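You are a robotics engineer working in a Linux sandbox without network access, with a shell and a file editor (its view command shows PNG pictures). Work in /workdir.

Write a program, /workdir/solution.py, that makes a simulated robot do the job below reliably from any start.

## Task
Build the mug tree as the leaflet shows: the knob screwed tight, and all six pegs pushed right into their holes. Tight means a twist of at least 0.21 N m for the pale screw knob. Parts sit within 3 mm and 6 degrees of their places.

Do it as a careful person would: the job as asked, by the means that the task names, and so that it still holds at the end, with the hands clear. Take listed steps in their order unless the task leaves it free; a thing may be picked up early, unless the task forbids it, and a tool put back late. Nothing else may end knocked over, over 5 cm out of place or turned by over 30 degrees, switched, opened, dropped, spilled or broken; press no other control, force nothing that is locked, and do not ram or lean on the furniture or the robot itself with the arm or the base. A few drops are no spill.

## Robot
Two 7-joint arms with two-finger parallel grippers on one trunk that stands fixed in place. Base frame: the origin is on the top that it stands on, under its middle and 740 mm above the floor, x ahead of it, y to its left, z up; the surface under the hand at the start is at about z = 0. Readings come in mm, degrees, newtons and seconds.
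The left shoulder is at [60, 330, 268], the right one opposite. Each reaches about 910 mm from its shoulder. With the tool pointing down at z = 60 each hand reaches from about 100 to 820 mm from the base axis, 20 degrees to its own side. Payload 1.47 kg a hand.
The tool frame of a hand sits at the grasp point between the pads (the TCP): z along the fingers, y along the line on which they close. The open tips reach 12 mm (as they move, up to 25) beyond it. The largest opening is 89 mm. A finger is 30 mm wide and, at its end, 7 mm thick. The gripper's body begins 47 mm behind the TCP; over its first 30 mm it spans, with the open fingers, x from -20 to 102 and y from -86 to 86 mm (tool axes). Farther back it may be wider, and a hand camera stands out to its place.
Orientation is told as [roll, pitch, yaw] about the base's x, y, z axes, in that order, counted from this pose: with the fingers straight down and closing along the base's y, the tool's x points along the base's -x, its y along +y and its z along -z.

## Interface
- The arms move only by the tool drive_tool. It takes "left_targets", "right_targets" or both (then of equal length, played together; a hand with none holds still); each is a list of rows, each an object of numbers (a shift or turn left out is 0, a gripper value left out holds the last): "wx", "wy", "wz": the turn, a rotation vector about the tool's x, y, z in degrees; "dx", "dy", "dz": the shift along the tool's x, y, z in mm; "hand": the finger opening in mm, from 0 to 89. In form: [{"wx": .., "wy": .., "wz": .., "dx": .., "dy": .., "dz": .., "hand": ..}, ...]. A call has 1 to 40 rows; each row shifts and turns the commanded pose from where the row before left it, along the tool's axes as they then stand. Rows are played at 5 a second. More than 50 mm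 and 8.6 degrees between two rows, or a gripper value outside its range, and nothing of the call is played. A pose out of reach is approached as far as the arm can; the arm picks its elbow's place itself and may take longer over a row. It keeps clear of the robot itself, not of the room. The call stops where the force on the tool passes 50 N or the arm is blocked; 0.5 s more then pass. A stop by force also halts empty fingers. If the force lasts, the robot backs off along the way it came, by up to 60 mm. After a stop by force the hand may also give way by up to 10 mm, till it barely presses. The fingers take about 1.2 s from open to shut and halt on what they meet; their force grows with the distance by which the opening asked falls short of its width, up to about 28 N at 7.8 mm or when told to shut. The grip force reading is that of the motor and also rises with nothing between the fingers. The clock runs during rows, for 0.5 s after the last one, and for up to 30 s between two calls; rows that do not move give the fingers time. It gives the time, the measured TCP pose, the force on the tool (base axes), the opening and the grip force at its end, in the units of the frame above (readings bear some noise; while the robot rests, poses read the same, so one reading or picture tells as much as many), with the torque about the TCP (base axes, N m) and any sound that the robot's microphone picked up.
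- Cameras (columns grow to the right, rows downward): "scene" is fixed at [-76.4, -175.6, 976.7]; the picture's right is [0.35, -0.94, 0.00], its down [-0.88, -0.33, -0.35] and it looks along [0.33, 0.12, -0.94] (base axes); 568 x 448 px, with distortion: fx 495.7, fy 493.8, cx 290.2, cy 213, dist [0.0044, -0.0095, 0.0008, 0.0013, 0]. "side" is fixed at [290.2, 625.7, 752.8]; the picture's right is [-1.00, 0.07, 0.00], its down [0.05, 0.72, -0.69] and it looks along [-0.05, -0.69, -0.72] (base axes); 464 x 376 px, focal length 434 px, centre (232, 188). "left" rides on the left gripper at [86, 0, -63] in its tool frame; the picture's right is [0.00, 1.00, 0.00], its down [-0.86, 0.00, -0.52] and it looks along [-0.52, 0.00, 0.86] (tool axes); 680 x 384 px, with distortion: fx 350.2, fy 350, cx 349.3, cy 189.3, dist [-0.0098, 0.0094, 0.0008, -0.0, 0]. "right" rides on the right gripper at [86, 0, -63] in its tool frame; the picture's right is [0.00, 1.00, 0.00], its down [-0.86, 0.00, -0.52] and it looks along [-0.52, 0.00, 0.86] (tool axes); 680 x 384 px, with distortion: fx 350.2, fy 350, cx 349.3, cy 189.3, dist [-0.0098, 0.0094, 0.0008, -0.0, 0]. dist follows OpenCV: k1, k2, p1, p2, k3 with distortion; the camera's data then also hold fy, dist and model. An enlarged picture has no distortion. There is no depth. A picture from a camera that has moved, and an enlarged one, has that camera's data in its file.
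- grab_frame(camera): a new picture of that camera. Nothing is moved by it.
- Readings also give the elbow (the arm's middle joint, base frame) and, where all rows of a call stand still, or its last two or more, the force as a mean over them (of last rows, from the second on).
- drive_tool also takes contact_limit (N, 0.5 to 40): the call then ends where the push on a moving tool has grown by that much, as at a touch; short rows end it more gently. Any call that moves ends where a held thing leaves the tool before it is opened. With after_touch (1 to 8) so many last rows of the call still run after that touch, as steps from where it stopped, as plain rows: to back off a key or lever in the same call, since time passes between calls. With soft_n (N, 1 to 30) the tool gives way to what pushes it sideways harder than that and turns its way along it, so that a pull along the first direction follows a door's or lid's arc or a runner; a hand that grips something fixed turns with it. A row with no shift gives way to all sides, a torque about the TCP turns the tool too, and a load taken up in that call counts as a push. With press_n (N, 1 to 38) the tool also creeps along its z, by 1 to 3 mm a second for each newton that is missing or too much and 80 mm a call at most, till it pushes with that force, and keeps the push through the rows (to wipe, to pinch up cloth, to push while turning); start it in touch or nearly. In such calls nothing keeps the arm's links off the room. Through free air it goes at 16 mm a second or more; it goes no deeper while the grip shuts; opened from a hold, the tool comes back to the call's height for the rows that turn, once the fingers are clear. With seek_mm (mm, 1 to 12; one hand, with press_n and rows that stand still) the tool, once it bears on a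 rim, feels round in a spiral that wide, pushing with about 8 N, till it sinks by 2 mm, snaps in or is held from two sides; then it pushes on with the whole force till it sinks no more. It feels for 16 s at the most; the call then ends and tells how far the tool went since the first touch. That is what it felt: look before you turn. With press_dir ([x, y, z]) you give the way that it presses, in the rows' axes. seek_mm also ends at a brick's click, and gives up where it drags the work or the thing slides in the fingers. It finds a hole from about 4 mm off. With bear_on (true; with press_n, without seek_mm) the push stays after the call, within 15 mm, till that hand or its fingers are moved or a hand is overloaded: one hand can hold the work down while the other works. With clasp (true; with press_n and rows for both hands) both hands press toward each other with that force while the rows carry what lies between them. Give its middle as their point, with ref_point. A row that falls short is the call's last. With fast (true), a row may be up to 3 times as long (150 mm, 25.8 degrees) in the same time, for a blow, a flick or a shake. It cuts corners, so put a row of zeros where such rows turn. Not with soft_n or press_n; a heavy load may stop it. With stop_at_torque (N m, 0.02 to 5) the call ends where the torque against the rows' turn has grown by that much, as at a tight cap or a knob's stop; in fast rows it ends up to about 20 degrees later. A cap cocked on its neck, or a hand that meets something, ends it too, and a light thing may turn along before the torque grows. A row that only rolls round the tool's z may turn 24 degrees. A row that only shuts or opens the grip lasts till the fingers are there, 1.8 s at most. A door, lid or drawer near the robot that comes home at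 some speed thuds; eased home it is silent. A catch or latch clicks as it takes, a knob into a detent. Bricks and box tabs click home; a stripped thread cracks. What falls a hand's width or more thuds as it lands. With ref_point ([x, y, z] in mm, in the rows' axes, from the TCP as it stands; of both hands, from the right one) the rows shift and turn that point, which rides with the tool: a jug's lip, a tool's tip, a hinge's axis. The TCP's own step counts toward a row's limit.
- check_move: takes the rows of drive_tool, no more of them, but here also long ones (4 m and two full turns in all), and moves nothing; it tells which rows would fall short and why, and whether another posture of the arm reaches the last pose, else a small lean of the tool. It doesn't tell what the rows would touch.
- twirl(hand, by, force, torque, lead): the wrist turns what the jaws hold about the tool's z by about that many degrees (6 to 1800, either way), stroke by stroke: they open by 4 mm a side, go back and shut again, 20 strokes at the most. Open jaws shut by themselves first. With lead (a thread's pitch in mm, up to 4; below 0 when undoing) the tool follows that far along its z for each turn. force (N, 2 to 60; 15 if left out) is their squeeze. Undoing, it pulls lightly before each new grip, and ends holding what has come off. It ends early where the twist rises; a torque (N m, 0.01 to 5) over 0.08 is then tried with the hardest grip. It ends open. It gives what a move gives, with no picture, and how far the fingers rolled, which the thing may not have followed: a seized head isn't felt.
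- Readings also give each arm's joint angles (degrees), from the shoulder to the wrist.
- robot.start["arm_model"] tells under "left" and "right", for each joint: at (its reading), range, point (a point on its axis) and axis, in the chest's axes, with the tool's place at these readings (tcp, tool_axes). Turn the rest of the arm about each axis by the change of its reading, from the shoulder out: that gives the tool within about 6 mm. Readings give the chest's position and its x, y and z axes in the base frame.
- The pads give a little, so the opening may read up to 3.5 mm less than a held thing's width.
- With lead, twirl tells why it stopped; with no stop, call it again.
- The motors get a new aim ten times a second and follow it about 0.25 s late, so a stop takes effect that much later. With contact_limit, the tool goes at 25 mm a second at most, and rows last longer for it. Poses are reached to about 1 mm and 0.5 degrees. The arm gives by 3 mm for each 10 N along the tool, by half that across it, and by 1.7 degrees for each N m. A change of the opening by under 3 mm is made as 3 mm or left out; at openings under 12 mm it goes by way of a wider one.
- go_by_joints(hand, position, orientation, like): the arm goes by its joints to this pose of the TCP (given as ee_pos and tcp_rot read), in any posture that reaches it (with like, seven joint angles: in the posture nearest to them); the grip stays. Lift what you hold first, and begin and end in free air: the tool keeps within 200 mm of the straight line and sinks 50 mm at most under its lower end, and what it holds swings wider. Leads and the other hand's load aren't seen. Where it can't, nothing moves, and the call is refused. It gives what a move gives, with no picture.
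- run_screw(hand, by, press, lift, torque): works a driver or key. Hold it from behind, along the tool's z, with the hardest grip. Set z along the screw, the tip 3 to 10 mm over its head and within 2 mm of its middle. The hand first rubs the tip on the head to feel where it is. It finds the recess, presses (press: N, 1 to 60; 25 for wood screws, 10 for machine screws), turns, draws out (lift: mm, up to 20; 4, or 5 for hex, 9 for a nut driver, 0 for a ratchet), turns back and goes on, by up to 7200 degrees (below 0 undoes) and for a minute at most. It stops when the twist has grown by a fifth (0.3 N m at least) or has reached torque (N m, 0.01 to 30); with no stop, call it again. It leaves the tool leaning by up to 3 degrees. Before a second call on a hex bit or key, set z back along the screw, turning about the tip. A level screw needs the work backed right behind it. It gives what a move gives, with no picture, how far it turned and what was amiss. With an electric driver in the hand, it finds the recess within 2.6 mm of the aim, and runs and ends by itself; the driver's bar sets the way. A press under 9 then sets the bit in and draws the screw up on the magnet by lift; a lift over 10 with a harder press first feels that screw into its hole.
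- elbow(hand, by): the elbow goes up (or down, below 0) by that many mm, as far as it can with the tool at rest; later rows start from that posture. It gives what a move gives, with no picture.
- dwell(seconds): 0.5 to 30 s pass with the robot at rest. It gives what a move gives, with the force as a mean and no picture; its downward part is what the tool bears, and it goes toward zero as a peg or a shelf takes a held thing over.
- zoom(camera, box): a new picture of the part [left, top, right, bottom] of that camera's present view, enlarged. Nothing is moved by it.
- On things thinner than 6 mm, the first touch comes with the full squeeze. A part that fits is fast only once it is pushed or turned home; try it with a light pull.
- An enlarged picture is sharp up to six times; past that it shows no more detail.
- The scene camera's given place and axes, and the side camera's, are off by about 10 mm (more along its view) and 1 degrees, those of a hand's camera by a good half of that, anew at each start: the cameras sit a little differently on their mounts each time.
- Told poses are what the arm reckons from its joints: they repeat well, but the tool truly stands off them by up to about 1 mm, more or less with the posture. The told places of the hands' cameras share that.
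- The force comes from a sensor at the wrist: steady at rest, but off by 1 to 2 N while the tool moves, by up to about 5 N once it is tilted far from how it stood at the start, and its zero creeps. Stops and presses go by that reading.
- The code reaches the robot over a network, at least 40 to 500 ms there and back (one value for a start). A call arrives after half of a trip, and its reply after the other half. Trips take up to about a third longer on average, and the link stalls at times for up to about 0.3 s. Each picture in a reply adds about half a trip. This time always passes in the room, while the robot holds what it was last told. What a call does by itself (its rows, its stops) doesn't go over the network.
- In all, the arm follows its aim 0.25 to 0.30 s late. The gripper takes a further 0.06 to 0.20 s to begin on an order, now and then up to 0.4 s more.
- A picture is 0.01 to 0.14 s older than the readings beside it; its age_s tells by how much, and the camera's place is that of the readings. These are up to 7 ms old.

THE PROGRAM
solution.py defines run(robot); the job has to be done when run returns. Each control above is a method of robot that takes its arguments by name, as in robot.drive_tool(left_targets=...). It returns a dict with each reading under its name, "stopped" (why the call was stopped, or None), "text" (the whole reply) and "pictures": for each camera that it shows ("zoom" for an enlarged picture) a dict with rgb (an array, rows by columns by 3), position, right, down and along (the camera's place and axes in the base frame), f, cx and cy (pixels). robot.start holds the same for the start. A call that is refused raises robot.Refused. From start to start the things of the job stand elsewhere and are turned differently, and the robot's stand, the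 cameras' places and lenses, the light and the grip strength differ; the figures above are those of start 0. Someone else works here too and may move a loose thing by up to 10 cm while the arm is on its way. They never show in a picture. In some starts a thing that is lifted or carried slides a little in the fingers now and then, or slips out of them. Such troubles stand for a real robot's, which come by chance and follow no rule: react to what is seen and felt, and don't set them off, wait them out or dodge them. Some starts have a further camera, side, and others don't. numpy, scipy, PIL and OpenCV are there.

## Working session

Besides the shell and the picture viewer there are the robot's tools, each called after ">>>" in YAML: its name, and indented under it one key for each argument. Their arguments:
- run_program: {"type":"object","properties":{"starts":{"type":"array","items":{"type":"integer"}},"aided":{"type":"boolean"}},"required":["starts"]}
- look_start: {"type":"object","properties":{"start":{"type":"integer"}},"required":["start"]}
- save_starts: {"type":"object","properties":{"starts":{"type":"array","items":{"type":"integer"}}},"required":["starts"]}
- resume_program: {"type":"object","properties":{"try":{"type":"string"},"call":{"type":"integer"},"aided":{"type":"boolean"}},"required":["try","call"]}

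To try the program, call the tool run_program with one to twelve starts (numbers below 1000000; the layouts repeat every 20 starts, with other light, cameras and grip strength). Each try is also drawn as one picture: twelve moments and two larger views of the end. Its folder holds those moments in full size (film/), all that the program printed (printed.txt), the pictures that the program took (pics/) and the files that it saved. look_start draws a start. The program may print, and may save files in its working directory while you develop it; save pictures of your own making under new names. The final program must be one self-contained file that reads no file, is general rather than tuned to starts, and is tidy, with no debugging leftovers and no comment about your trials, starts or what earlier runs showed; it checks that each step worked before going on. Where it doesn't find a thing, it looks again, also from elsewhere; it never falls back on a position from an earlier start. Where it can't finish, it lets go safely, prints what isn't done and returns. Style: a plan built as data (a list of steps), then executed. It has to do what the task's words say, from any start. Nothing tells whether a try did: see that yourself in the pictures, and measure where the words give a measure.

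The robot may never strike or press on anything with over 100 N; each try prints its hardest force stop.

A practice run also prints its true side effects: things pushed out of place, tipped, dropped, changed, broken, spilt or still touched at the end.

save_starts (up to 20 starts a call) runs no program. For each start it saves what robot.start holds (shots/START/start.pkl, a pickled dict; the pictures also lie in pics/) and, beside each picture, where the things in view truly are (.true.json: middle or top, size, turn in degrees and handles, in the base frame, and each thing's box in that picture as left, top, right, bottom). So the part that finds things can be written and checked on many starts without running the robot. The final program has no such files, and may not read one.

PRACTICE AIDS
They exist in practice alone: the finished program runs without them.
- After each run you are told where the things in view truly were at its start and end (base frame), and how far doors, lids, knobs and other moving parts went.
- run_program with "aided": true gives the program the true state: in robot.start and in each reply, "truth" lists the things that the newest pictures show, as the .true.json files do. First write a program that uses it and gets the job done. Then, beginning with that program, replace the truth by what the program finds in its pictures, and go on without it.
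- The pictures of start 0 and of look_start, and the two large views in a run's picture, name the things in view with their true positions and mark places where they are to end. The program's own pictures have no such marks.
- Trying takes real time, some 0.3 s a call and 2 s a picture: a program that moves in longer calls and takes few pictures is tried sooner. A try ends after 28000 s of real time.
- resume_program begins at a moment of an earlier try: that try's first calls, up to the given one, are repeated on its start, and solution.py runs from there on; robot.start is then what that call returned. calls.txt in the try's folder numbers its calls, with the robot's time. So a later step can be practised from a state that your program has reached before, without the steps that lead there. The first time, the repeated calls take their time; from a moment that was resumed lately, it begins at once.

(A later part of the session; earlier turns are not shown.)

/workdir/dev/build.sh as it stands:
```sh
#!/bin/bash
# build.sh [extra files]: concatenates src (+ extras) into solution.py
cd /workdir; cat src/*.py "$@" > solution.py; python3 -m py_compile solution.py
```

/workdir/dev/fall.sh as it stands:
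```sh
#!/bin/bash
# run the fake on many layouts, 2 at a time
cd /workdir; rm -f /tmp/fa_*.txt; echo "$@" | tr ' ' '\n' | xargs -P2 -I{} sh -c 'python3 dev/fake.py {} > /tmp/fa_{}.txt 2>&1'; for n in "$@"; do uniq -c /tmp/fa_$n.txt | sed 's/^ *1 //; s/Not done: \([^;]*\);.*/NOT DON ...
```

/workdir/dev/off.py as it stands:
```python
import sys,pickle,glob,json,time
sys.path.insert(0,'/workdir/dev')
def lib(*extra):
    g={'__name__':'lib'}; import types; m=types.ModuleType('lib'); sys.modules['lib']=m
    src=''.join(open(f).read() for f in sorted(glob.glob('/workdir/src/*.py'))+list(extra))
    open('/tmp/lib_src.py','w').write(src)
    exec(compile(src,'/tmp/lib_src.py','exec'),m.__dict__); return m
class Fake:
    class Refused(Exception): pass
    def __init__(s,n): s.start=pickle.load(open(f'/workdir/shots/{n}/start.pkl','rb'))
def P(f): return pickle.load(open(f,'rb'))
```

```bash
cd /workdir && cat dev/fake.py dev/spy.py dev/why.py dev/fall.sh dev/build.sh; cat dev/summ.txt
```

```text
# crude offline stand-in: python3 dev/fake.py N [N...]   (env DROP=shape:count, MOVE=shape, V=1)
import sys,os; sys.path.insert(0,'/workdir/dev')
os.environ['OMP_NUM_THREADS']=os.environ['OPENBLAS_NUM_THREADS']='1'
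from off import *
L=lib(); from lib import *
cv2.setNumThreads(1)
np.set_printoptions(suppress=True,linewidth=200,precision=1)
COL={'pale':(205,178,118),'red':(135,70,48),'dark':(62,50,42),'steel':(200,205,210),'brown':(110,82,48)}
TABLE=(142,126,104)
TM=Turned('mallet','brown',[(33,0),(37,12),(35,70),(28,88),(13,100),(13,220),(17,230),(10,240)])
EXTRA={4:(645,-390),13:(180,-449),14:(109,-520)}
class Sim:
    class Refused(Exception): pass
    def __init__(s,n):
        s.rng=np.random.default_rng(n); n%=20
        s.start=P(f'/workdir/shots/{n}/start.pkl'); T={}
        for f in glob.glob(f'/workdir/shots/{n}/pics/*.true.json'):
            for t in json.load(open(f))['things']: T[tuple(t['centre'])]=t
        s.things=[]; s.leaflet=upright([495,590,0],2); s.block=None
        for t in T.values():
            c=np.array([*t['centre'][:2],0.]); nm=t['name']
            if 'leaflet' in nm: s.leaflet=upright(c,t['yaw']+90)@pose([-96.5,0,0])
            elif 'block' in nm: pass
            elif 'foot' in nm: s.foot=Thing(FOOT,upright(c)); s.rod=Thing(ROD,upright(c))
            elif 'mallet' in nm: s.things.append(Thing(TM,upright(c)))
            else:
                sh={'hub':HUB,'spacer':SPACER,'collar':COLLAR,'knob':KNOB,'peg':PEG}[nm.split()[-1]]
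                s.things.append(Thing(sh,shifted(lying(sh,t['yaw']+180),c) if t['tilt'] else upright(c+UP*8*(sh is PEG),t['yaw'])))
        if n in EXTRA: s.things.append(Thing(TM,upright([*EXTRA[n],0])))
        s.sockets=[t.place.copy() for t in s.things if t.shape is PEG]
        s.wall=Bench(Rig(s)).wall; s.tree=[s.foot,s.rod]; s.clock=0; s.calls=0; s.pics=0; s.low=(99,''); s.screwed=0; s.j3=0
        s.arm={}
        for side in ('left','right'):
            lk=Linkage(s.start,side); j=np.array(s.start[side+'_joint angles']); T=lk.forward(j[None])[0][0]
            s.arm[side]=dict(lk=lk,j=j,T=T,o=88.8,held=None,fixed=None,F=np.zeros(3),tq=0.)
        s.start.update(s.reply()|{'pictures':s.start['pictures']})
        s.drop=os.environ.get('DROP'); s.mv=os.environ.get('MOVE'); s.carry=0
    def reply(s,stopped=None,text=''):
        r=dict(stopped=stopped,text=text,clock=s.clock,pictures={}); s.calls+=1
        for k,a in s.arm.items():
            r|={k+'_ee_pos':a['T'][:3,3].round(1),k+'_tcp_rot':Rotation.from_matrix(a['T'][:3,:3]@FINGERS_DOWN).as_euler('xyz',degrees=True).round(1),k+'_contact_force':a['F'],k+'_ft_torque':[0,0,a['tq']],k+'_opening':a['o'],k+'_joint angles':a['j'],k+'_gripper_force':0}
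        return r
    def dwell(s,seconds): s.clock+=seconds; return s.reply()
    def go_by_joints(s,hand,position,orientation,like):
        a=s.arm[hand]; j,sh=a['lk'].follow(np.array(like),a['T'][None,None]); s.clock+=2
        if sh.max()>2: print('   by joints refused',a['j'],like); raise s.Refused()
        dev=norm(a['lk'].forward(np.linspace(a['j'],j[0,0],20))[0][:,:3,3]-a['T'][:3,3]).max()
        if dev>200: print('   by joints strays',dev,a['j'],j[0,0]); raise s.Refused()
        a['j']=j[0,0]; return s.reply()
    def poses(s,a,rows):
        T=a['T']; out=[]
        for r in rows: T=T@pose([r.get(k,0) for k in('dx','dy','dz')],rotation([r.get(k,0) for k in('wx','wy','wz')])); out.append(T)
        return np.array(out)
    def check_move(s,**k):
        (key,rows),=k.items(); a=s.arm[key.split('_')[0]]; _,short=a['lk'].follow(a['j'],s.poses(a,rows)[None])
        return dict(text='would fall short' if short.max()>8 else 'ok')
    def blocked(s,a,T):
        if a['held']:
            t=a['held'][0]; F=T@a['held'][1]; p=F[:3,3]
            if t.shape is PEG:
                return any(norm(p-m)<30 and (m-p)@ax>23.3 for m,ax in s.holes())
            if norm((p-s.foot.place)[:2])<20 and p[2]>90:
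                if norm((p-s.foot.place)[:2])>2.5: return p[2]<281
                return p[2]<(279.5 if t.shape is KNOB else max([98]+[u.place[2]+u.shape.height for u in s.tree[2:]]))
            return p[2]<0
        tip=apply(T,[0,0,fingertip_reach(a['o'])]); c=min((apply(T,[x,0,fingertip_reach(a["o"])]) for x in (-15,15)),key=lambda p:p[2])
        if a['o']>55 and norm((c-s.foot.place)[:2])<70 and c[2]<19: return True
        for u in s.tree:
            q=apply(inverse(u.frame),tip)
            if u.shape is PEG and a['o']<5 and norm(q[:2])<6 and q[2]<95: return True
    def holes(s): return [(apply(h.frame,hole(g)[0]),h.frame[:3,:3]@hole(g)[1]) for h in s.tree if h.shape is HUB for g in HOLE_BEARINGS]
    def fingers(s,a,o):
        if o>a['o']+1:
            if a['held']:
                t=a['held'][0]; p=t.place; a['held']=None
                if t.shape is PEG:
                    for m,ax in s.holes():
                        if norm(p-m)<30: s.err.append(norm(np.cross(p-m,ax))); t.frame=pose(m-23.3*ax,swing(UP,ax)); s.tree.append(t); s.things.remove(t)
                elif p[2]>90: s.tree.append(t); s.things.remove(t)
                else: t.frame=upright(p*[1,1,0],t.yaw)
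            a['fixed']=None; a['o']=min(o,88.8); a['tq']=0
        elif o<a['o']-1 and not a['held'] and not a['fixed']:
            a['o']=o
            for t in s.things+s.tree:
                if t.shape in GRIPS and o<10:
                    g=GRIPS[t.shape]; q=apply(inverse(a['T'])@t.frame,UP*g.height)
                    if abs(q[0])<15 and abs(q[1])<12 and -10<q[2]<fingertip_reach(g.width):
                        a['o']=g.width
                        if t in s.tree: a['fixed']=t
                        else: a['held']=(t,pose([0,-q[1],0])@inverse(a['T'])@t.frame); s.carry=0
    err=[]
    def drive_tool(s,contact_limit=None,stop_at_torque=None,press_n=None,press_dir=None,bear_on=None,seek_mm=None,**k):
        (key,rows),=k.items(); side=key.split('_')[0]; a=s.arm[side]; stop=None
        assert 1<=len(rows)<=40
        for r in rows:
            sh,tu=norm(np.array([r.get(k,0) for k in('dx','dy','dz')])),np.array([r.get(k,0) for k in('wx','wy','wz')])
            assert sh<=50 and (norm(tu)<=8.6 or (norm(tu[:2])<1e-3 and abs(tu[2])<=24)),r
        for r,T in zip(rows,s.poses(a,rows)):
            if 'hand' in r: s.clock+=abs(max(r['hand'],a['o']*bool(a['held'] or a['fixed']))-a['o'])/75; s.fingers(a,r['hand'])
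            d=norm(T[:3,3]-a['T'][:3,3]); s.clock+=max(.2,d/25 if contact_limit else 0)
            if contact_limit:
                for q in line(a['T'],T,int(d*3)+1):
                    if s.blocked(a,q): T=q; stop='the force on the tool changed by as much as was asked'; break
            turn=-bearing((T@inverse(a['T']))[:3,0]); f=a['fixed']
            if f and f.shape is KNOB:
                if s.screwed<2500 or s.pressed(side):
                    s.screwed+=turn; f.frame=upright(s.foot.place+UP*max(270,279-s.screwed/360*1.25)); a['tq']=np.clip((s.screwed-2500)/60,0,.29)
                    if stop_at_torque and a['tq']>stop_at_torque: stop='the torque grew'
                else:
                    for u in s.tree: u.frame=turned(rotation(-UP*turn),s.foot.place.copy())@u.frame
            elif f: f.frame=turned(rotation(-UP*turn),s.foot.place.copy())@f.frame
            j,short=a['lk'].follow(a['j'],T[None,None]); a['j']=j[0,0]; a['T']=T; s.j3=max(s.j3,abs(a['j'][2]))
            if short.max()>4: print('   SHORT',side,a['j'],short); a['T']=a['lk'].forward(a['j'][None])[0][0]
            if a['held']:
                t=a['held'][0]; t.frame=T@a['held'][1]; s.carry+=d
                if s.drop and t.shape.name==s.drop and s.carry>150:
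                    s.drop=None; a['held']=None; a['o']=0; stop='left the tool'; t.frame=shifted(lying(t.shape,s.rng.uniform(0,360)),s.spot(t)); print('   DROPPED to',t.middle)
            s.room(side,a)
            if s.mv:
                for t in s.things:
                    if t.shape.name==s.mv and norm(t.middle-T[:3,3])<170:
                        s.mv=None; d=s.spot(t)-t.middle*[1,1,0]; print('   MOVED by',d)
                        for u in s.things:
                            if u is t or (t.shape is PEG and u.shape is PEG): u.frame=shifted(u.frame,d)
                        if t.shape is PEG: s.sockets=[p+d for p in s.sockets]
                        break
            if stop: break
        a['F']=np.zeros(3)
        if a['held'] and a['held'][0].shape is KNOB: a['F'][2]=np.clip((279-a['held'][0].place[2])*2.5,-6,6)
        if a['held'] and a['held'][0].shape is PEG and any(norm(a['held'][0].place-m)<30 for m,_ in s.holes()): pass
        s.clock+=.8; return s.reply(stop)
    def spot(s,t):
        while True:
            p=t.middle*[1,1,0]+heading(s.rng.uniform(0,360))*s.rng.uniform(40,100)
            if s.obst([u for u in s.things if u is t or t.shape is u.shape is PEG and t.upright and t.place[2]<9],t.shape is not PEG or t.place[2]>9).gap(np.r_[p+UP*70,0][None]*[1,1,0,0]+[0,0,22,0])[0]>(45 if t.shape is not PEG else 60) and norm(p[:2]-[60,330])>110 and norm(p[:2]-[60,-330])>110: return p
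    def pressed(s,side):
        o=s.arm['left' if side=='right' else 'right']; return o['o']>55 and norm(o['T'][:3,3]-s.foot.place)<100
    def obst(s,skip=(),block=True):
        o=Obstacles(TRUNK+[(*p[:2],30,0,28) for p in s.sockets if block],[],s.leaflet,s.wall)
        for t in s.things+s.tree:
            if t not in skip:
                if t.upright: o.cylinders+=t.cylinders()
                else: o.balls+=list(t.balls())
        return o
    def balls(s,a):
        h=hand_balls(a['o']); return np.r_[np.c_[apply(a['T'],h[:,:3]),h[:,3]],a['lk'].balls(a['j'][None])[0]]
    def room(s,side,a):
        tip=apply(a['T'],[0,0,15]); skip=[t for t in s.things+s.tree if norm(t.middle-tip)<(62 if t.shape is not FOOT else 90)]+[b['held'][0] for b in s.arm.values() if b['held']]
        o=s.obst(skip); o.balls+=list(s.balls(s.arm['left' if side=='right' else 'right'])); g=o.gap(s.balls(a)[:-3])
        if g.min()<s.low[0]: s.low=(round(float(g.min()),1),f'{side} ball{g.argmin()} t={s.clock:.0f}')
    def render(s,side,box):
        a=s.arm[side]; lens=s.start['pictures'][side]; H,W=lens['rgb'].shape[:2]; z=W/(box[2]-box[0]) if box else 1; o=box[:2] if box else (0,0)
        pic=dict(rgb=np.zeros((H,W,3),np.uint8),f=lens['f']*z,cx=(lens['cx']-o[0])*z,cy=(lens['cy']-o[1])*z); v=View(pic,a['T']@pose(CAMERA_PLACE,CAMERA_AXES))
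        im=np.empty((H,W,3),np.uint8); im[:]=TABLE; items=[]
        def poly(p,c,hull=True):
            if (v.depth(p)>3).all():
                q=np.clip(v.project(p),-9000,9000).astype(np.float32); cv2.fillConvexPoly(im2,np.round((cv2.convexHull(q)*2+.5)*8).astype(np.int32),c,shift=3)
        im2=cv2.resize(im,None,fx=2,fy=2)
        for p in s.sockets: poly(np.array(list(itertools.product((-26,26),(-26,26),(0,28))))+p*[1,1,0],(135,115,88))
        poly(apply(s.leaflet,LEAFLET_FACE),(205,212,215))
        for t in s.things+s.tree:
            sh=t.shape; prof=sh.profile
            if sh is ROD: prof=np.array([(4,max([98]+[u.place[2]+u.shape.height for u in s.tree[2:] if u.shape is not PEG])),*prof[1:]])
            if sh is ROD and prof[0,1]>279: continue
            lo=20 if sh is PEG and (t.upright and t.place[2]<9) else 24 if sh is PEG and t in s.tree else -1
            if lo>0: prof=np.r_[[[5,lo]],prof[1:]]
            rings=apply(t.frame,Turned('','',prof).rings(48)); items.append((norm(t.middle-v.eye)-(60 if sh is ROD or (sh is PEG and t.place[2]>100 and (v.eye-s.foot.place)@(t.axis*[1,1,0])>0) else 0)+200*(sh is FOOT),t,rings))
        for _,t,rings in sorted(items,key=lambda i:-i[0]):
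            for r0,r1 in zip(rings,rings[1:]): poly(np.r_[r0,r1],COL[t.shape.colour] if t not in s.tree or t.shape is PEG else tuple(int(c*(1-.12*(s.tree.index(t)%2))) for c in COL[t.shape.colour]))
            for g in HOLE_BEARINGS if t.shape is HUB else ():
                if unit(apply(inverse(t.frame),v.eye)-hole(g)[0])@heading(g)>.1: poly(apply(t.frame,hole_rim(g,heading(np.arange(0,360,15.)))),(90,70,40))
            e=apply(inverse(t.frame),v.eye)
            if t.shape.bore and e[2]>t.shape.height: poly(apply(t.frame,heading(np.arange(0,360,15.))*4.6+UP*t.shape.height),(50,40,30))
        for b in finger_blocks(a['o'])[:4]: poly(apply(a['T'],b),(35,35,36))
        pic['rgb']=np.clip(cv2.resize(im2,(W,H),interpolation=cv2.INTER_AREA)+s.noise,0,255).astype(np.uint8); s.pics+=1
        if os.environ.get('V'): cv2.imwrite(f'/tmp/fk/{s.pics:03d}.png',pic['rgb'][...,::-1])
        return pic
    noise=np.random.default_rng(0).normal(0,1.5,(384,680,3)).astype(np.float32)
    def grab_frame(s,camera): return s.reply()|{'pictures':{camera:s.render(camera,None)}}
    def zoom(s,camera,box): return s.reply()|{'pictures':{'zoom':s.render(camera,box)}}
L.camera_mount=lambda views:(pose(CAMERA_PLACE,CAMERA_AXES),1.0)
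if os.environ.get('WHY'):
    from why import why
    _go=L.Hands.go
    def go(h,arm,choices,opening=None):
        try: return _go(h,arm,choices,opening)
        except L.Trouble as t:
            if 'no way' in str(t):
                print(t,arm.aim[:3,3],arm.joints,'other',h.rig.other(arm).aim[:3,3],h.rig.other(arm).duty,h.rig.other(arm).joints); why(L,L.Planner(arm,h.bench,opening,arm.load),choices); sys.exit()
            raise
    L.Hands.go=go
if __name__=='__main__':
    os.makedirs('/tmp/fk',exist_ok=True); co=L.carry_out
    for n in map(int,sys.argv[1:]):
        s=Sim(n); s.noise=np.resize(Sim.noise,s.start['pictures']['left']['rgb'].shape); s.err=[]; t0=time.time(); marks=[]
        def spy(b,name,*a):
            r=co(b,name,*a); marks.append(round(s.clock)); s.b=b; return r
        L.carry_out=spy; print('== layout',n,{k.name:sum(t.shape is k for t in s.things) for k in KIT if sum(t.shape is k for t in s.things)!=KIT[k]} or '')
        L.run(s); print('  ',marks,'calls',s.calls,'pics',s.pics,'gap',s.low,'j3',round(s.j3),'pegerr',np.array(s.err),'cpu %.0f'%(time.time()-t0),flush=True)


# ======== dev spy
import sys as _sys, pickle as _pickle, time as _time, traceback as _tb
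np.set_printoptions(suppress=True, linewidth=250, precision=1, sign=' ')
_log = open('log.txt', 'w'); _S = dict(pic=0, clock=0, rig=None, truth=[], meta={}, fits=[], t0=_time.time(), b=None)
def LOG(*a): print(f"{_S['clock']:6.1f}", *a, file=_log, flush=True)
def _who(n=3):
    skip = ('drive', 'follow', 'call', 'spy_call', 'carry_out', 'spy_carry', 'run', '_who', 'spy_fit', 'spy_look', '<lambda>', '<listcomp>', '<module>')
    return '>'.join([f.name for f in _tb.extract_stack() if f.filename.endswith(('solution.py', 'lib_src.py')) and f.name not in skip][-n:])
def _true(T): return [(t['name'].split()[-1], *map(int, t['centre']), int(t['yaw']), t['tilt']) for t in T if 'leaf' not in t['name']]
_call = Rig.call
def spy_call(self, control, **k):
    r = _call(self, control, **k); _S['clock'] = r.get('clock', _S['clock']); _S['rig'] = self; _S['last'] = r
    if control in ('grab_frame', 'zoom'):
        _S['pic'] += 1; _S['truth'] = r.get('truth') or []
< truncated lines 216-427 >
...0] 
== 9 ['scene', 'right', 'left', 'side'] [373.4, 118.0, 353.8] [368.9, -279.0, 357.8] [0.0, 0.0, 0.1] [0.1, 0.0, 0.1] [-0.0, 0.0, 268.0] [ 164.2  125.4 1109.3] (448, 568, 3) (384, 680, 3) 350.2
    dark mug peg [200.0, -207.0, 56.0] [17.0, 17.0, 95.0] 99.0 0 [8.0, 103.0] 
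    dark mug peg [208.0, -254.0, 56.0] [17.0, 17.0, 95.0] 99.0 0 [8.0, 103.0] 
    dark mug peg [215.0, -301.0, 56.0] [17.0, 17.0, 95.0] 99.0 0 [8.0, 103.0] 
    dark mug peg [247.0, -199.0, 56.0] [17.0, 17.0, 95.0] 99.0 0 [8.0, 103.0] 
    dark mug peg [255.0, -246.0, 56.0] [17.0, 17.0, 95.0] 99.0 0 [8.0, 103.0] 
    dark mug peg [263.0, -294.0, 56.0] [17.0, 17.0, 95.0] 99.0 0 [8.0, 103.0] 
    long red spacer [292.0, 281.0, 26.0] [36.0, 36.0, 52.0] -11.0 0 [0.0, 52.0] 
    mug tree foot [205.0, -25.0, 141.0] [160.0, 160.0, 281.0] 92.0 0 [0.0, 281.0] 
    mug tree leaflet [618.0, 318.0, 133.0] [420.0, 193.0, 265.0] -72.0 0 [0.0, 265.0] 
    pale peg hub [114.0, 122.0, 25.0] [58.0, 58.0, 50.0] 71.0 0 [0.0, 50.0] 
    pale peg hub [246.0, 149.0, 25.0] [58.0, 58.0, 50.0] 61.0 0 [0.0, 50.0] 
    pale screw knob [429.0, -113.0, 16.0] [31.0, 31.0, 48.0] -90.0 90 [0.0, 31.0] 
    peg block [231.0, -250.0, 14.0] [144.0, 92.0, 28.0] -81.0 0 [0.0, 28.0] 
    round mallet [595.0, -540.0, 120.0] [74.0, 74.0, 240.0] 90.0 0 [0.0, 240.0] 
    short red collar [387.0, 125.0, 10.0] [36.0, 36.0, 20.0] -13.0 0 [0.0, 20.0] 
== 10 ['scene', 'right', 'left', 'side'] [367.6, 134.8, 309.7] [424.5, -184.4, 312.7] [0.0, 0.0, 0.0] [0.0, -0.1, 0.0] [-0.1, 0.2, 268.0] [ 185.6   53.  1056. ] (448, 568, 3) (384, 680, 3) 350.2
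    dark mug peg [399.0, -156.0, 56.0] [17.0, 17.0, 95.0] 101.0 0 [8.0, 103.0] 
    dark mug peg [408.0, -203.0, 56.0] [17.0, 17.0, 95.0] 101.0 0 [8.0, 103.0] 
    dark mug peg [417.0, -250.0, 56.0] [17.0, 17.0, 95.0] 101.0 0 [8.0, 103.0] 
    dark mug peg [446.0, -147.0, 56.0] [17.0, 17.0, 95.0] 101.0 0 [8.0, 103.0] 
    dark mug peg [455.0, -194.0, 56.0] [17.0, 17.0, 95.0] 101.0 0 [8.0, 103.0] 
    dark mug peg [464.0, -241.0, 56.0] [17.0, 17.0, 95.0] 101.0 0 [8.0, 103.0] 
    long red spacer [262.0, 240.0, 26.0] [36.0, 36.0, 52.0] -138.0 0 [0.0, 52.0] 
    mug tree foot [355.0, 28.0, 141.0] [160.0, 160.0, 281.0] -14.0 0 [0.0, 281.0] 
    mug tree leaflet [669.0, 300.0, 133.0] [420.0, 193.0, 265.0] -78.0 0 [0.0, 265.0] 
    pale peg hub [176.0, 153.0, 25.0] [58.0, 58.0, 50.0] -148.0 0 [0.0, 50.0] 
    pale peg hub [257.0, 364.0, 25.0] [58.0, 58.0, 50.0] 30.0 0 [0.0, 50.0] 
    pale screw knob [529.0, 19.0, 16.0] [31.0, 31.0, 48.0] -64.0 90 [0.0, 31.0] 
    peg block [432.0, -199.0, 14.0] [144.0, 92.0, 28.0] -79.0 0 [0.0, 28.0] 
    round mallet [645.0, -490.0, 120.0] [74.0, 74.0, 240.0] 90.0 0 [0.0, 240.0] 
    short red collar [427.0, 260.0, 10.0] [36.0, 36.0, 20.0] -15.0 0 [0.0, 20.0] 
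== 11 ['scene', 'right', 'left', 'side'] [548.3, 87.3, 351.9] [368.6, -280.4, 308.6] [0.0, 0.0, 0.1] [-0.1, -0.1, 0.0] [0.1, -0.1, 268.0] [-23.8 -88.8 984.9] (448, 568, 3) (384, 680, 3) 350.2
    dark mug peg [188.0, -249.0, 56.0] [17.0, 17.0, 95.0] 61.0 0 [8.0, 103.0] 
    dark mug peg [211.0, -207.0, 56.0] [17.0, 17.0, 95.0] 61.0 0 [8.0, 103.0] 
    dark mug peg [230.0, -272.0, 56.0] [17.0, 17.0, 95.0] 61.0 0 [8.0, 103.0] 
    dark mug peg [235.0, -165.0, 56.0] [17.0, 17.0, 95.0] 61.0 0 [8.0, 103.0] 
    dark mug peg [253.0, -230.0, 56.0] [17.0, 17.0, 95.0] 61.0 0 [8.0, 103.0] 
    dark mug peg [277.0, -188.0, 56.0] [17.0, 17.0, 95.0] 61.0 0 [8.0, 103.0] 
    long red spacer [420.0, -75.0, 26.0] [36.0, 36.0, 52.0] -100.0 0 [0.0, 52.0] 
    mug tree foot [194.0, 76.0, 141.0] [160.0, 160.0, 281.0] -174.0 0 [0.0, 281.0] 
    mug tree leaflet [498.0, 240.0, 133.0] [420.0, 193.0, 265.0] -87.0 0 [0.0, 265.0] 
    pale peg hub [262.0, 265.0, 25.0] [58.0, 58.0, 50.0] -18.0 0 [0.0, 50.0] 
    pale peg hub [288.0, 379.0, 25.0] [58.0, 58.0, 50.0] -55.0 0 [0.0, 50.0] 
    pale screw knob [259.0, -96.0, 24.0] [31.0, 31.0, 48.0] 60.0 0 [0.0, 48.0] 
    peg block [232.0, -219.0, 14.0] [144.0, 92.0, 28.0] -119.0 0 [0.0, 28.0] 
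    round mallet [545.0, -490.0, 120.0] [74.0, 74.0, 240.0] 90.0 0 [0.0, 240.0] 
    short red collar [-28.0, 241.0, 10.0] [36.0, 36.0, 20.0] -173.0 0 [0.0, 20.0] 
== 12 ['scene', 'right', 'left', 'side'] [390.1, 33.4, 309.5] [363.3, -285.9, 323.7] [0.0, -0.1, 0.0] [0.0, 0.0, 0.1] [-0.0, 0.2, 268.1] [ -25.5  -38.2 1019.2] (448, 568, 3) (384, 680, 3) 350.2
    dark mug peg [335.0, -270.0, 56.0] [17.0, 17.0, 95.0] 94.0 0 [8.0, 103.0] 
    dark mug peg [338.0, -318.0, 56.0] [17.0, 17.0, 95.0] 94.0 0 [8.0, 103.0] 
    dark mug peg [342.0, -366.0, 56.0] [17.0, 17.0, 95.0] 94.0 0 [8.0, 103.0] 
    dark mug peg [383.0, -267.0, 56.0] [17.0, 17.0, 95.0] 94.0 0 [8.0, 103.0] 
    dark mug peg [386.0, -315.0, 56.0] [17.0, 17.0, 95.0] 94.0 0 [8.0, 103.0] 
    dark mug peg [390.0, -363.0, 56.0] [17.0, 17.0, 95.0] 94.0 0 [8.0, 103.0] 
    long red spacer [194.0, 227.0, 26.0] [36.0, 36.0, 52.0] 99.0 0 [0.0, 52.0] 
    mug tree foot [201.0, 0.0, 141.0] [160.0, 160.0, 281.0] 114.0 0 [0.0, 281.0] 
    mug tree leaflet [649.0, 123.0, 133.0] [420.0, 193.0, 265.0] -81.0 0 [0.0, 265.0] 
    pale peg hub [269.0, 179.0, 25.0] [58.0, 58.0, 50.0] 79.0 0 [0.0, 50.0] 
    pale peg hub [418.0, 62.0, 25.0] [58.0, 58.0, 50.0] 3.0 0 [0.0, 50.0] 
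    pale screw knob [359.0, -91.0, 24.0] [31.0, 31.0, 48.0] 80.0 0 [0.0, 48.0] 
    peg block [362.0, -316.0, 14.0] [144.0, 92.0, 28.0] -86.0 0 [0.0, 28.0] 
    short red collar [435.0, -59.0, 10.0] [36.0, 36.0, 20.0] -59.0 0 [0.0, 20.0] 
== 13 ['scene', 'right', 'left', 'side'] [396.1, 338.8, 301.0] [498.9, -31.2, 286.9] [0.1, 0.0, 0.0] [0.0, 0.0, 0.0] [0.1, -0.1, 267.9] [ 349.1  392.  1061. ] (448, 568, 3) (384, 680, 3) 350.2
    dark mug peg [151.0, -119.0, 56.0] [17.0, 17.0, 95.0] 67.0 0 [8.0, 103.0] 
    dark mug peg [170.0, -75.0, 56.0] [17.0, 17.0, 95.0] 67.0 0 [8.0, 103.0] 
    dark mug peg [188.0, -30.0, 56.0] [17.0, 17.0, 95.0] 67.0 0 [8.0, 103.0] 
    dark mug peg [195.0, -138.0, 56.0] [17.0, 17.0, 95.0] 67.0 0 [8.0, 103.0] 
    dark mug peg [214.0, -93.0, 56.0] [17.0, 17.0, 95.0] 67.0 0 [8.0, 103.0] 
    dark mug peg [233.0, -49.0, 56.0] [17.0, 17.0, 95.0] 67.0 0 [8.0, 103.0] 
    long red spacer [563.0, 194.0, 26.0] [36.0, 36.0, 52.0] -14.0 0 [0.0, 52.0] 
    mug tree foot [300.0, 174.0, 141.0] [160.0, 160.0, 281.0] -98.0 0 [0.0, 281.0] 
    mug tree leaflet [782.0, 112.0, 133.0] [420.0, 193.0, 265.0] -123.0 0 [0.0, 265.0] 
    pale peg hub [519.0, 335.0, 25.0] [58.0, 58.0, 50.0] 14.0 0 [0.0, 50.0] 
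    pale peg hub [603.0, 269.0, 25.0] [58.0, 58.0, 50.0] 91.0 0 [0.0, 50.0] 
    pale screw knob [405.0, -8.0, 24.0] [31.0, 31.0, 48.0] 71.0 0 [0.0, 48.0] 
    peg block [192.0, -84.0, 14.0] [144.0, 92.0, 28.0] -113.0 0 [0.0, 28.0] 
    short red collar [422.0, 468.0, 10.0] [36.0, 36.0, 20.0] 120.0 0 [0.0, 20.0] 
== 14 ['scene', 'right', 'left', 'side'] [481.5, 341.8, 287.3] [507.5, -68.0, 343.4] [0.0, 0.0, 0.0] [0.0, 0.0, -0.1] [0.0, 0.1, 268.0] [ 320.4  -54.1 1046.9] (448, 568, 3) (384, 680, 3) 350.2
    dark mug peg [126.0, -114.0, 56.0] [17.0, 17.0, 95.0] 49.0 0 [8.0, 103.0] 
    dark mug peg [157.0, -78.0, 56.0] [17.0, 17.0, 95.0] 49.0 0 [8.0, 103.0] 
    dark mug peg [162.0, -146.0, 56.0] [17.0, 17.0, 95.0] 49.0 0 [8.0, 103.0] 
    dark mug peg [189.0, -42.0, 56.0] [17.0, 17.0, 95.0] 49.0 0 [8.0, 103.0] 
    dark mug peg [194.0, -109.0, 56.0] [17.0, 17.0, 95.0] 49.0 0 [8.0, 103.0] 
    dark mug peg [225.0, -73.0, 56.0] [17.0, 17.0, 95.0] 49.0 0 [8.0, 103.0] 
    long red spacer [382.0, 29.0, 26.0] [36.0, 36.0, 52.0] -58.0 0 [0.0, 52.0] 
    mug tree foot [162.0, 155.0, 141.0] [160.0, 160.0, 281.0] -22.0 0 [0.0, 281.0] 
    mug tree leaflet [686.0, 100.0, 133.0] [420.0, 193.0, 265.0] -138.0 0 [0.0, 265.0] 
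    pale peg hub [276.0, 430.0, 25.0] [58.0, 58.0, 50.0] -98.0 0 [0.0, 50.0] 
    pale peg hub [490.0, 260.0, 25.0] [58.0, 58.0, 50.0] -59.0 0 [0.0, 50.0] 
    pale screw knob [340.0, -133.0, 16.0] [31.0, 31.0, 48.0] -4.0 90 [0.0, 31.0] 
    short red collar [342.0, -32.0, 10.0] [36.0, 36.0, 20.0] -23.0 0 [0.0, 20.0] 
== 15 ['scene', 'right', 'left', 'side'] [369.4, 130.8, 304.9] [354.7, -165.9, 334.1] [0.0, 0.0, 0.0] [0.1, 0.0, -0.1] [0.0, -0.1, 268.0] [539.4 185.8 994. ] (448, 568, 3) (384, 680, 3) 350.2
    dark mug peg [238.0, -223.0, 56.0] [17.0, 17.0, 95.0] 89.0 0 [8.0, 103.0] 
    dark mug peg [238.0, -175.0, 56.0] [17.0, 17.0, 95.0] 89.0 0 [8.0, 103.0] 
    dark mug peg [239.0, -127.0, 56.0] [17.0, 17.0, 95.0] 89.0 0 [8.0, 103.0] 
    dark mug peg [286.0, -224.0, 56.0] [17.0, 17.0, 95.0] 89.0 0 [8.0, 103.0] 
    dark mug peg [286.0, -176.0, 56.0] [17.0, 17.0, 95.0] 89.0 0 [8.0, 103.0] 
    dark mug peg [287.0, -128.0, 56.0] [17.0, 17.0, 95.0] 89.0 0 [8.0, 103.0] 
    long red spacer [237.0, 214.0, 26.0] [36.0, 36.0, 52.0] -103.0 0 [0.0, 52.0] 
    mug tree foot [357.0, 8.0, 141.0] [160.0, 160.0, 281.0] -87.0 0 [0.0, 281.0] 
    mug tree leaflet [642.0, 235.0, 133.0] [420.0, 193.0, 265.0] -83.0 0 [0.0, 265.0] 
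    pale peg hub [194.0, -1.0, 25.0] [58.0, 58.0, 50.0] -111.0 0 [0.0, 50.0] 
    pale peg hub [408.0, 190.0, 25.0] [58.0, 58.0, 50.0] 50.0 0 [0.0, 50.0] 
    pale screw knob [543.0, -69.0, 24.0] [31.0, 31.0, 48.0] 55.0 0 [0.0, 48.0] 
    peg block [262.0, -175.0, 14.0] [144.0, 92.0, 28.0] -91.0 0 [0.0, 28.0] 
    short red collar [288.0, 299.0, 10.0] [36.0, 36.0, 20.0] -164.0 0 [0.0, 20.0] 
== 16 ['scene', 'right', 'left', 'side'] [413.8, 206.8, 282.6] [424.7, -183.3, 302.1] [-0.1, -0.1, 0.0] [0.0, -0.1, 0.1] [-0.1, 0.1, 267.9] [ 188.3  155.9 1111. ] (448, 568, 3) (384, 680, 3) 350.2
    dark mug peg [203.0, -148.0, 56.0] [17.0, 17.0, 95.0] 123.0 0 [8.0, 103.0] 
    dark mug peg [229.0, -189.0, 56.0] [17.0, 17.0, 95.0] 123.0 0 [8.0, 103.0] 
    dark mug peg [244.0, -122.0, 56.0] [17.0, 17.0, 95.0] 123.0 0 [8.0, 103.0] 
    dark mug peg [255.0, -229.0, 56.0] [17.0, 17.0, 95.0] 123.0 0 [8.0, 103.0] 
    dark mug peg [270.0, -163.0, 56.0] [17.0, 17.0, 95.0] 123.0 0 [8.0, 103.0] 
    dark mug peg [296.0, -203.0, 56.0] [17.0, 17.0, 95.0] 123.0 0 [8.0, 103.0] 
    long red spacer [212.0, 172.0, 26.0] [36.0, 36.0, 52.0] 20.0 0 [0.0, 52.0] 
    mug tree foot [363.0, 91.0, 141.0] [160.0, 160.0, 281.0] 72.0 0 [0.0, 281.0] 
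    mug tree leaflet [648.0, 377.0, 133.0] [420.0, 193.0, 265.0] -86.0 0 [0.0, 265.0] 
    pale peg hub [184.0, 52.0, 25.0] [58.0, 58.0, 50.0] -79.0 0 [0.0, 50.0] 
    pale peg hub [392.0, 324.0, 25.0] [58.0, 58.0, 50.0] -119.0 0 [0.0, 50.0] 
    pale screw knob [443.0, -64.0, 24.0] [31.0, 31.0, 48.0] 70.0 0 [0.0, 48.0] 
    peg block [250.0, -176.0, 14.0] [144.0, 92.0, 28.0] -57.0 0 [0.0, 28.0] 
    round mallet [645.0, -490.0, 120.0] [74.0, 74.0, 240.0] 90.0 0 [0.0, 240.0] 
    short red collar [299.0, 302.0, 10.0] [36.0, 36.0, 20.0] -35.0 0 [0.0, 20.0] 
== 17 ['scene', 'right', 'left', 'side'] [460.2, 47.4, 233.8] [471.5, -361.4, 278.8] [0.0, 0.0, 0.0] [0.0, 0.0, 0.1] [0.0, -0.1, 267.9] [-42.6 -60.1 967.2] (448, 568, 3) (384, 680, 3) 350.2
    dark mug peg [364.0, -282.0, 56.0] [17.0, 17.0, 95.0] 95.0 0 [8.0, 103.0] 
    dark mug peg [369.0, -330.0, 56.0] [17.0, 17.0, 95.0] 95.0 0 [8.0, 103.0] 
    dark mug peg [373.0, -377.0, 56.0] [17.0, 17.0, 95.0] 95.0 0 [8.0, 103.0] 
    dark mug peg [412.0, -277.0, 56.0] [17.0, 17.0, 95.0] 95.0 0 [8.0, 103.0] 
    dark mug peg [417.0, -325.0, 56.0] [17.0, 17.0, 95.0] 95.0 0 [8.0, 103.0] 
    dark mug peg [421.0, -373.0, 56.0] [17.0, 17.0, 95.0] 95.0 0 [8.0, 103.0] 
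    long red spacer [208.0, 263.0, 26.0] [36.0, 36.0, 52.0] -107.0 0 [0.0, 52.0] 
    mug tree foot [284.0, -99.0, 141.0] [160.0, 160.0, 281.0] -4.0 0 [0.0, 281.0] 
    mug tree leaflet [624.0, 137.0, 133.0] [420.0, 193.0, 265.0] -72.0 0 [0.0, 265.0] 
    pale peg hub [195.0, 73.0, 25.0] [58.0, 58.0, 50.0] 178.0 0 [0.0, 50.0] 
    pale peg hub [348.0, 92.0, 25.0] [58.0, 58.0, 50.0] 30.0 0 [0.0, 50.0] 
    pale screw knob [444.0, -148.0, 16.0] [31.0, 31.0, 48.0] 23.0 90 [0.0, 31.0] 
    peg block [393.0, -327.0, 14.0] [144.0, 92.0, 28.0] -85.0 0 [0.0, 28.0] 
    round mallet [645.0, -590.0, 120.0] [74.0, 74.0, 240.0] 90.0 0 [0.0, 240.0] 
    short red collar [267.0, 28.0, 10.0] [36.0, 36.0, 20.0] 163.0 0 [0.0, 20.0] 
== 18 ['scene', 'right', 'left', 'side'] [387.3, 252.9, 355.7] [453.8, -90.5, 266.0] [0.0, -0.1, 0.0] [0.0, 0.0, 0.1] [0.0, 0.1, 268.0] [-92.9  22.9 775.5] (448, 568, 3) (384, 680, 3) 350.2
    dark mug peg [271.0, -160.0, 56.0] [17.0, 17.0, 95.0] 87.0 0 [8.0, 103.0] 
    dark mug peg [273.0, -112.0, 56.0] [17.0, 17.0, 95.0] 87.0 0 [8.0, 103.0] 
    dark mug peg [276.0, -64.0, 56.0] [17.0, 17.0, 95.0] 87.0 0 [8.0, 103.0] 
    dark mug peg [319.0, -162.0, 56.0] [17.0, 17.0, 95.0] 87.0 0 [8.0, 103.0] 
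    dark mug peg [321.0, -114.0, 56.0] [17.0, 17.0, 95.0] 87.0 0 [8.0, 103.0] 
    dark mug peg [323.0, -66.0, 56.0] [17.0, 17.0, 95.0] 87.0 0 [8.0, 103.0] 
    long red spacer [116.0, 159.0, 26.0] [36.0, 36.0, 52.0] 138.0 0 [0.0, 52.0] 
    mug tree foot [281.0, 105.0, 141.0] [160.0, 160.0, 281.0] -88.0 0 [0.0, 281.0] 
    mug tree leaflet [555.0, 305.0, 133.0] [420.0, 193.0, 265.0] -84.0 0 [0.0, 265.0] 
    pale peg hub [122.0, 4.0, 25.0] [58.0, 58.0, 50.0] 66.0 0 [0.0, 50.0] 
    pale peg hub [258.0, 386.0, 25.0] [58.0, 58.0, 50.0] -87.0 0 [0.0, 50.0] 
    pale screw knob [467.0, 32.0, 24.0] [31.0, 31.0, 48.0] 74.0 0 [0.0, 48.0] 
    peg block [297.0, -113.0, 14.0] [144.0, 92.0, 28.0] -93.0 0 [0.0, 28.0] 
    round mallet [595.0, -440.0, 120.0] [74.0, 74.0, 240.0] 90.0 0 [0.0, 240.0] 
    short red collar [361.0, 225.0, 10.0] [36.0, 36.0, 20.0] -178.0 0 [0.0, 20.0] 
== 19 ['scene', 'right', 'left', 'side'] [381.0, 89.6, 330.4] [422.1, -379.4, 316.3] [0.0, 0.0, 0.0] [-0.1, 0.1, -0.3] [-0.1, 0.1, 267.9] [-4.4600e+01 -3.0000e-01  1.4197e+03] (448, 568, 3) (384, 680, 3) 350.2
    dark mug peg [256.0, -200.0, 56.0] [17.0, 17.0, 95.0] 106.0 0 [8.0, 103.0] 
    dark mug peg [269.0, -247.0, 56.0] [17.0, 17.0, 95.0] 106.0 0 [8.0, 103.0] 
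    dark mug peg [282.0, -293.0, 56.0] [17.0, 17.0, 95.0] 106.0 0 [8.0, 103.0] 
    dark mug peg [302.0, -188.0, 56.0] [17.0, 17.0, 95.0] 106.0 0 [8.0, 103.0] 
    dark mug peg [315.0, -234.0, 56.0] [17.0, 17.0, 95.0] 106.0 0 [8.0, 103.0] 
    dark mug peg [328.0, -280.0, 56.0] [17.0, 17.0, 95.0] 106.0 0 [8.0, 103.0] 
    long red spacer [176.0, 179.0, 26.0] [36.0, 36.0, 52.0] 165.0 0 [0.0, 52.0] 
    mug tree foot [232.0, -38.0, 141.0] [160.0, 160.0, 281.0] 102.0 0 [0.0, 281.0] 
    mug tree leaflet [645.0, 201.0, 133.0] [420.0, 193.0, 265.0] -82.0 0 [0.0, 265.0] 
    pale peg hub [317.0, 231.0, 25.0] [58.0, 58.0, 50.0] 9.0 0 [0.0, 50.0] 
    pale peg hub [428.0, -4.0, 25.0] [58.0, 58.0, 50.0] -92.0 0 [0.0, 50.0] 
    pale screw knob [402.0, -222.0, 24.0] [31.0, 31.0, 48.0] 122.0 0 [0.0, 48.0] 
    peg block [292.0, -240.0, 14.0] [144.0, 92.0, 28.0] -74.0 0 [0.0, 28.0] 
    round mallet [645.0, -590.0, 120.0] [74.0, 74.0, 240.0] 90.0 0 [0.0, 240.0] 
    short red collar [428.0, 264.0, 10.0] [36.0, 36.0, 20.0] -48.0 0 [0.0, 20.0] 
```

```bash
cd /workdir && cat dev/spy.py dev/why.py dev/fall.sh dev/build.sh dev/off.py; cat dev/vf.py; ls runs; nproc
```

```text
# ======== dev spy
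import sys as _sys, pickle as _pickle, time as _time, traceback as _tb
np.set_printoptions(suppress=True, linewidth=250, precision=1, sign=' ')
_log = open('log.txt', 'w'); _S = dict(pic=0, clock=0, rig=None, truth=[], meta={}, fits=[], t0=_time.time(), b=None)
def LOG(*a): print(f"{_S['clock']:6.1f}", *a, file=_log, flush=True)
def _who(n=3):
    skip = ('drive', 'follow', 'call', 'spy_call', 'carry_out', 'spy_carry', 'run', '_who', 'spy_fit', 'spy_look', '<lambda>', '<listcomp>', '<module>')
    return '>'.join([f.name for f in _tb.extract_stack() if f.filename.endswith(('solution.py', 'lib_src.py')) and f.name not in skip][-n:])
def _true(T): return [(t['name'].split()[-1], *map(int, t['centre']), int(t['yaw']), t['tilt']) for t in T if 'leaf' not in t['name']]
_call = Rig.call
def spy_call(self, control, **k):
    r = _call(self, control, **k); _S['clock'] = r.get('clock', _S['clock']); _S['rig'] = self; _S['last'] = r
    if control in ('grab_frame', 'zoom'):
        _S['pic'] += 1; _S['truth'] = r.get('truth') or []
        tree = [t for t in _true(_S['truth']) if t[3] > 90 or t[0] == 'foot']
        LOG(f"PIC {_S['pic']} {k['camera']} {_who()}", str(tree).replace(' ', '') if tree else '')
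    else:
        for a in self.arms:
            if a.side + '_targets' in k or k.get('hand') == a.side or control == 'dwell':
                o = {x: (np.round(y, 2).tolist()) for x, y in k.items() if 'targets' not in x and x != 'hand'}
                extra = [l[:150] for l in r['text'].split('\n') if l and not l.startswith(('left_', 'right_', 'chest', 'clock', 'left joints', 'right joints', 'stopped'))]
                LOG(f"{a.side[0]} {_who()} n{len(k.get(a.side + '_targets', []))} {o or ''} p{a.pose[:3, 3]} F{a.force} tw{a.twist:.2f} o{a.opening} J{a.joints.round().astype(int)}", 'STOP ' + r['stopped'][:90] if r['stopped'] else '', extra or '')
    return r
Rig.call = spy_call
_look = Camera.look
def spy_look(self, *a, **k):
    v = _look(self, *a, **k); v.n = _S['pic']; p = dict(list(_S['last']['pictures'].values())[0]); p['rgb'] = cv2.imencode('.png', p['rgb'])[1]
    _pickle.dump(dict(pic=p, side=self.arm.side, frame=v.frame, table=v.table, tool=v.tool, opening=v.opening, in_way=v.in_way, truth=_S['truth']), open(f'v{v.n:03d}.pkl', 'wb'))
    return v
Camera.look = spy_look
_fit = fit
def _th(ts): return [(t.shape.name if t.shape is not DISC else 'disc', t.frame.copy()) for t in ts]
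def spy_fit(views, things, spread, about=None, hiding=(), reach=4.0, **marks):
    f = _fit(views, things, spread, about, hiding, reach, **marks); who = _who()
    if 'find_parts' not in who:
        c = things[0].middle
        LOG(f"   fit#{len(_S['fits'])} {who} v{[getattr(v, 'n', 0) for v in views]} {[t.shape.name for t in things]} d{apply(f.motion, c) - c} r{rotation_vector(f.motion[:3, :3])} -> {apply(f.motion, things[0].place)} yaw{things[0].moved(f.motion).yaw:.1f} ag{f.agreement:.2f} n{f.count}")
        _S['fits'].append(dict(views=[(getattr(v, 'n', 0), v.frame, v.tool, v.table, v.in_way) for v in views], things=_th(things), spread=spread, about=about, hiding=_th(hiding), reach=reach, marks=marks, motion=f.motion))
    return f
fit = spy_fit
_mount = camera_mount
def camera_mount(views):
    M, a = _mount(views); d = inverse(pose(CAMERA_PLACE, CAMERA_AXES)) @ M; LOG('MOUNT', d[:3, 3], rotation_vector(d[:3, :3]), round(a, 2)); return M, a
_stock = Bench.take_stock
def spy_stock(self, *a):
    _stock(self, *a); LOG('STOCK foot', self.foot.place[:2], [(t.shape.name, *t.middle.round().astype(int).tolist(), round(t.yaw if t.upright else bearing(t.axis))) for t in self.loose + self.bystanders], 'leaflet', None if self.leaflet is None else (self.leaflet[:2, 3], bearing(self.leaflet[:3, 0])), 'wall', self.wall)
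Bench.take_stock = spy_stock
_carry = carry_out; _marks = []
def spy_carry(b, name, *a):
    LOG('=====', name); _S['b'] = b
    try: return _carry(b, name, *a)
    finally:
        _marks.append(round(_S['clock'])); _pickle.dump(_S['fits'], open('fits.pkl', 'wb'))
carry_out = spy_carry
_init = Trouble.__init__
def _tinit(self, *a): LOG('!!!!!', type(self).__name__, *a); _init(self, *a)
Trouble.__init__ = _tinit
_run = run
def run(robot):
    _pickle.dump(dict(robot.start), open('start.pkl', 'wb'))
    try: _run(robot)
    finally: print(_marks, 'real %.0f cpu %.0f' % (_time.time() - _S['t0'], _time.process_time()))
# why(planner, choices): explains failing routes
import numpy as np
def why(L,P,choices,alone=False,away=()):
    from lib import line,shifted,UP,arc,lengths,CRUISE_HEIGHTS,NEEDED_GAP
    mover=None if alone else P.arm
    obstacles,near=(P.bench.obstacles(mover,[*away,*m]) for m in ((),choices.close_to))
    for c,poses in enumerate(choices.manoeuvres):
        work=np.concatenate([poses[0][None]]+[line(a,b,6) for a,b in zip(poses,poses[1:])]); out=[]
        for h in CRUISE_HEIGHTS:
            over=[shifted(T,UP*max(0,h-T[2,3])) for T in (P.start,poses[0])]
            for lw in (0,1):
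                sw=arc(over[0],over[1],P.linkage.shoulder,lw,22)
                if lengths(over[0],sw)[1].sum()>325: continue
                way=np.concatenate([line(P.start,over[0],6),sw,line(over[1],poses[0],7)]); n=len(way)
                po,sh=P.linkage.follow(P.joints,np.concatenate([way,work])[None]); sl=P.slack(po)
                if sh.max()>2.5 or sl.min()<2:
                    k=int(np.argmax((sh[0]>2.5)|(sl[0]<2))); j=np.minimum(po[0,k]-P.linkage.low,P.linkage.high-po[0,k]).argmin(); out.append(f'J{j+1}@{k}'); continue
                jerk=np.abs(np.diff(po,axis=1)).max()
                g=P.gaps(P.loaded,way[None],po[:,:n],obstacles)[0]; w=P.gaps(P.bare,work[None],po[:,n:],near)[0]
                out.append(f'[j{jerk:.0f} way{g.min():.0f}@{g.argmin()} end{g[-1]:.0f} work{w.min():.0f}]')
        print(c,poses[0][:3,3].round(),' '.join(out))
#!/bin/bash
# run the fake on many layouts, 2 at a time
cd /workdir; rm -f /tmp/fa_*.txt; echo "$@" | tr ' ' '\n' | xargs -P2 -I{} sh -c 'python3 dev/fake.py {} > /tmp/fa_{}.txt 2>&1'; for n in "$@"; do uniq -c /tmp/fa_$n.txt | sed 's/^ *1 //; s/Not done: \([^;]*\);.*/NOT DONE from \1/' | grep -v "is built" | cut -c1-200; done
#!/bin/bash
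# build.sh [extra files]: concatenates src (+ extras) into solution.py
cd /workdir; cat src/*.py "$@" > solution.py; python3 -m py_compile solution.py
import sys,pickle,glob,json,time
sys.path.insert(0,'/workdir/dev')
def lib(*extra):
    g={'__name__':'lib'}; import types; m=types.ModuleType('lib'); sys.modules['lib']=m
    src=''.join(open(f).read() for f in sorted(glob.glob('/workdir/src/*.py'))+list(extra))
    open('/tmp/lib_src.py','w').write(src)
    exec(compile(src,'/tmp/lib_src.py','exec'),m.__dict__); return m
class Fake:
    class Refused(Exception): pass
    def __init__(s,n): s.start=pickle.load(open(f'/workdir/shots/{n}/start.pkl','rb'))
def P(f): return pickle.load(open(f,'rb'))
# view/redo logged fits: python3 dev/vf.py RUN fit#...   (red = prior, green = result)
import sys,os; sys.path.insert(0,'/workdir/dev')
from off import *
if 'lib' not in sys.modules: lib()
L=sys.modules['lib']; from lib import *
np.set_printoptions(suppress=True,linewidth=200,precision=2)
SH={s.name:s for s in (HUB,SPACER,COLLAR,KNOB,PEG,FOOT,ROD)}; SH['disc']=DISC; SH['block']=Turned("block","pale",[(12,0),(12,20)])
def rd(run): return run if '/' in run else glob.glob(f'/workdir/runs/{run}')[0]
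def V(run,n,frame=None,tool=None,table=None,in_way=None):
    d=P(f'{rd(run)}/v{n:03d}.pkl'); p=d['pic']; p['rgb']=cv2.imdecode(p['rgb'],1)
    v=View(p,d['frame'] if frame is None else frame,d['table'] if table is None else table,d['tool'] if tool is None else tool,d['opening'],d['in_way'] if in_way is None else in_way); v.truth=d['truth']; v.side=d['side']; v.n=n; return v
_f={}
def F(run,k):
    if run not in _f: _f[run]=P(f'{rd(run)}/fits.pkl')
    f=dict(_f[run][k]); f['views']=[V(run,*a) for a in f['views']]
    for key in('things','hiding'): f[key]=[Thing(SH[n],T) for n,T in f[key] if n in SH]
    return f
def img(v,scale=1):
    im=(255*np.clip((v.light-6)/255,0,1)**.7).astype(np.uint8)[...,::-1].copy()
    return cv2.resize(im,None,fx=scale,fy=scale,interpolation=cv2.INTER_CUBIC)
def dots(im,v,pts,c,scale=1):
    for q in (v.project(pts)+.5)*scale-.5: cv2.circle(im,tuple(np.round(np.clip(q,-999,9999)*8).astype(int)),9,c,-1,cv2.LINE_AA,3)
def show(ims,cols=2):
    h=max(i.shape[0] for i in ims); w=max(i.shape[1] for i in ims); out=np.zeros((h*(-(-len(ims)//cols)),w*min(cols,len(ims)),3),np.uint8)
    for k,i in enumerate(ims): out[k//cols*h:k//cols*h+i.shape[0],k%cols*w:k%cols*w+i.shape[1]]=i
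    cv2.imwrite('/workdir/dev/m.png',out)
def drawfit(f,scale=1,motion=None):
    out=[]
    for v in f['views']:
        im=img(v,scale)
        for M,c in((np.eye(4),(0,0,255)),(f['motion'] if motion is None else motion,(0,255,0))): dots(im,v,visible_edges(v,[t.moved(M) for t in f['things']],f['hiding'],**f['marks']).points,c,scale)
        out.append(im)
    return out
if __name__=='__main__':
    sc=float(os.environ.get('S',1)); show([i for k in sys.argv[2:] for i in (drawfit(F(sys.argv[1],int(k)),sc)[-int(os.environ.get('N',9)):] if k[0]!='v' else [img(V(sys.argv[1],int(k[1:])),sc)])],int(os.environ.get('C',2)))
002_start0
003_start0
004_start0
005_start0
006_start1
007_start1
008_start1
009_start1
010_start20
010_start24
010_start26
010_start31
010_start33
010_start34
011_start1
012_start1
013_start1
013_start12
014_start1
014_start12
015_start1
015_start2
015_start3
015_start5
2
```

```bash
cd /workdir && dev/fall.sh 1 12 && dev/build.sh dev/spy.py
```

```text
== layout 1 
   [28, 64, 103, 145, 173, 217, 329, 386, 439, 493, 542, 595, 648, 657] calls 395 pics 78 gap (4.1, 'right ball12 t=409') j3 43 pegerr [0.4 0.4 0.5 0.4 0.4 0.4] cpu 46
== layout 12 
   [28, 64, 97, 127, 155, 193, 308, 366, 423, 475, 524, 577, 630, 639] calls 388 pics 76 gap (4.2, 'right ball7 t=356') j3 119 pegerr [0.6 0.5 0.6 0.5 0.6 0.5] cpu 46
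```

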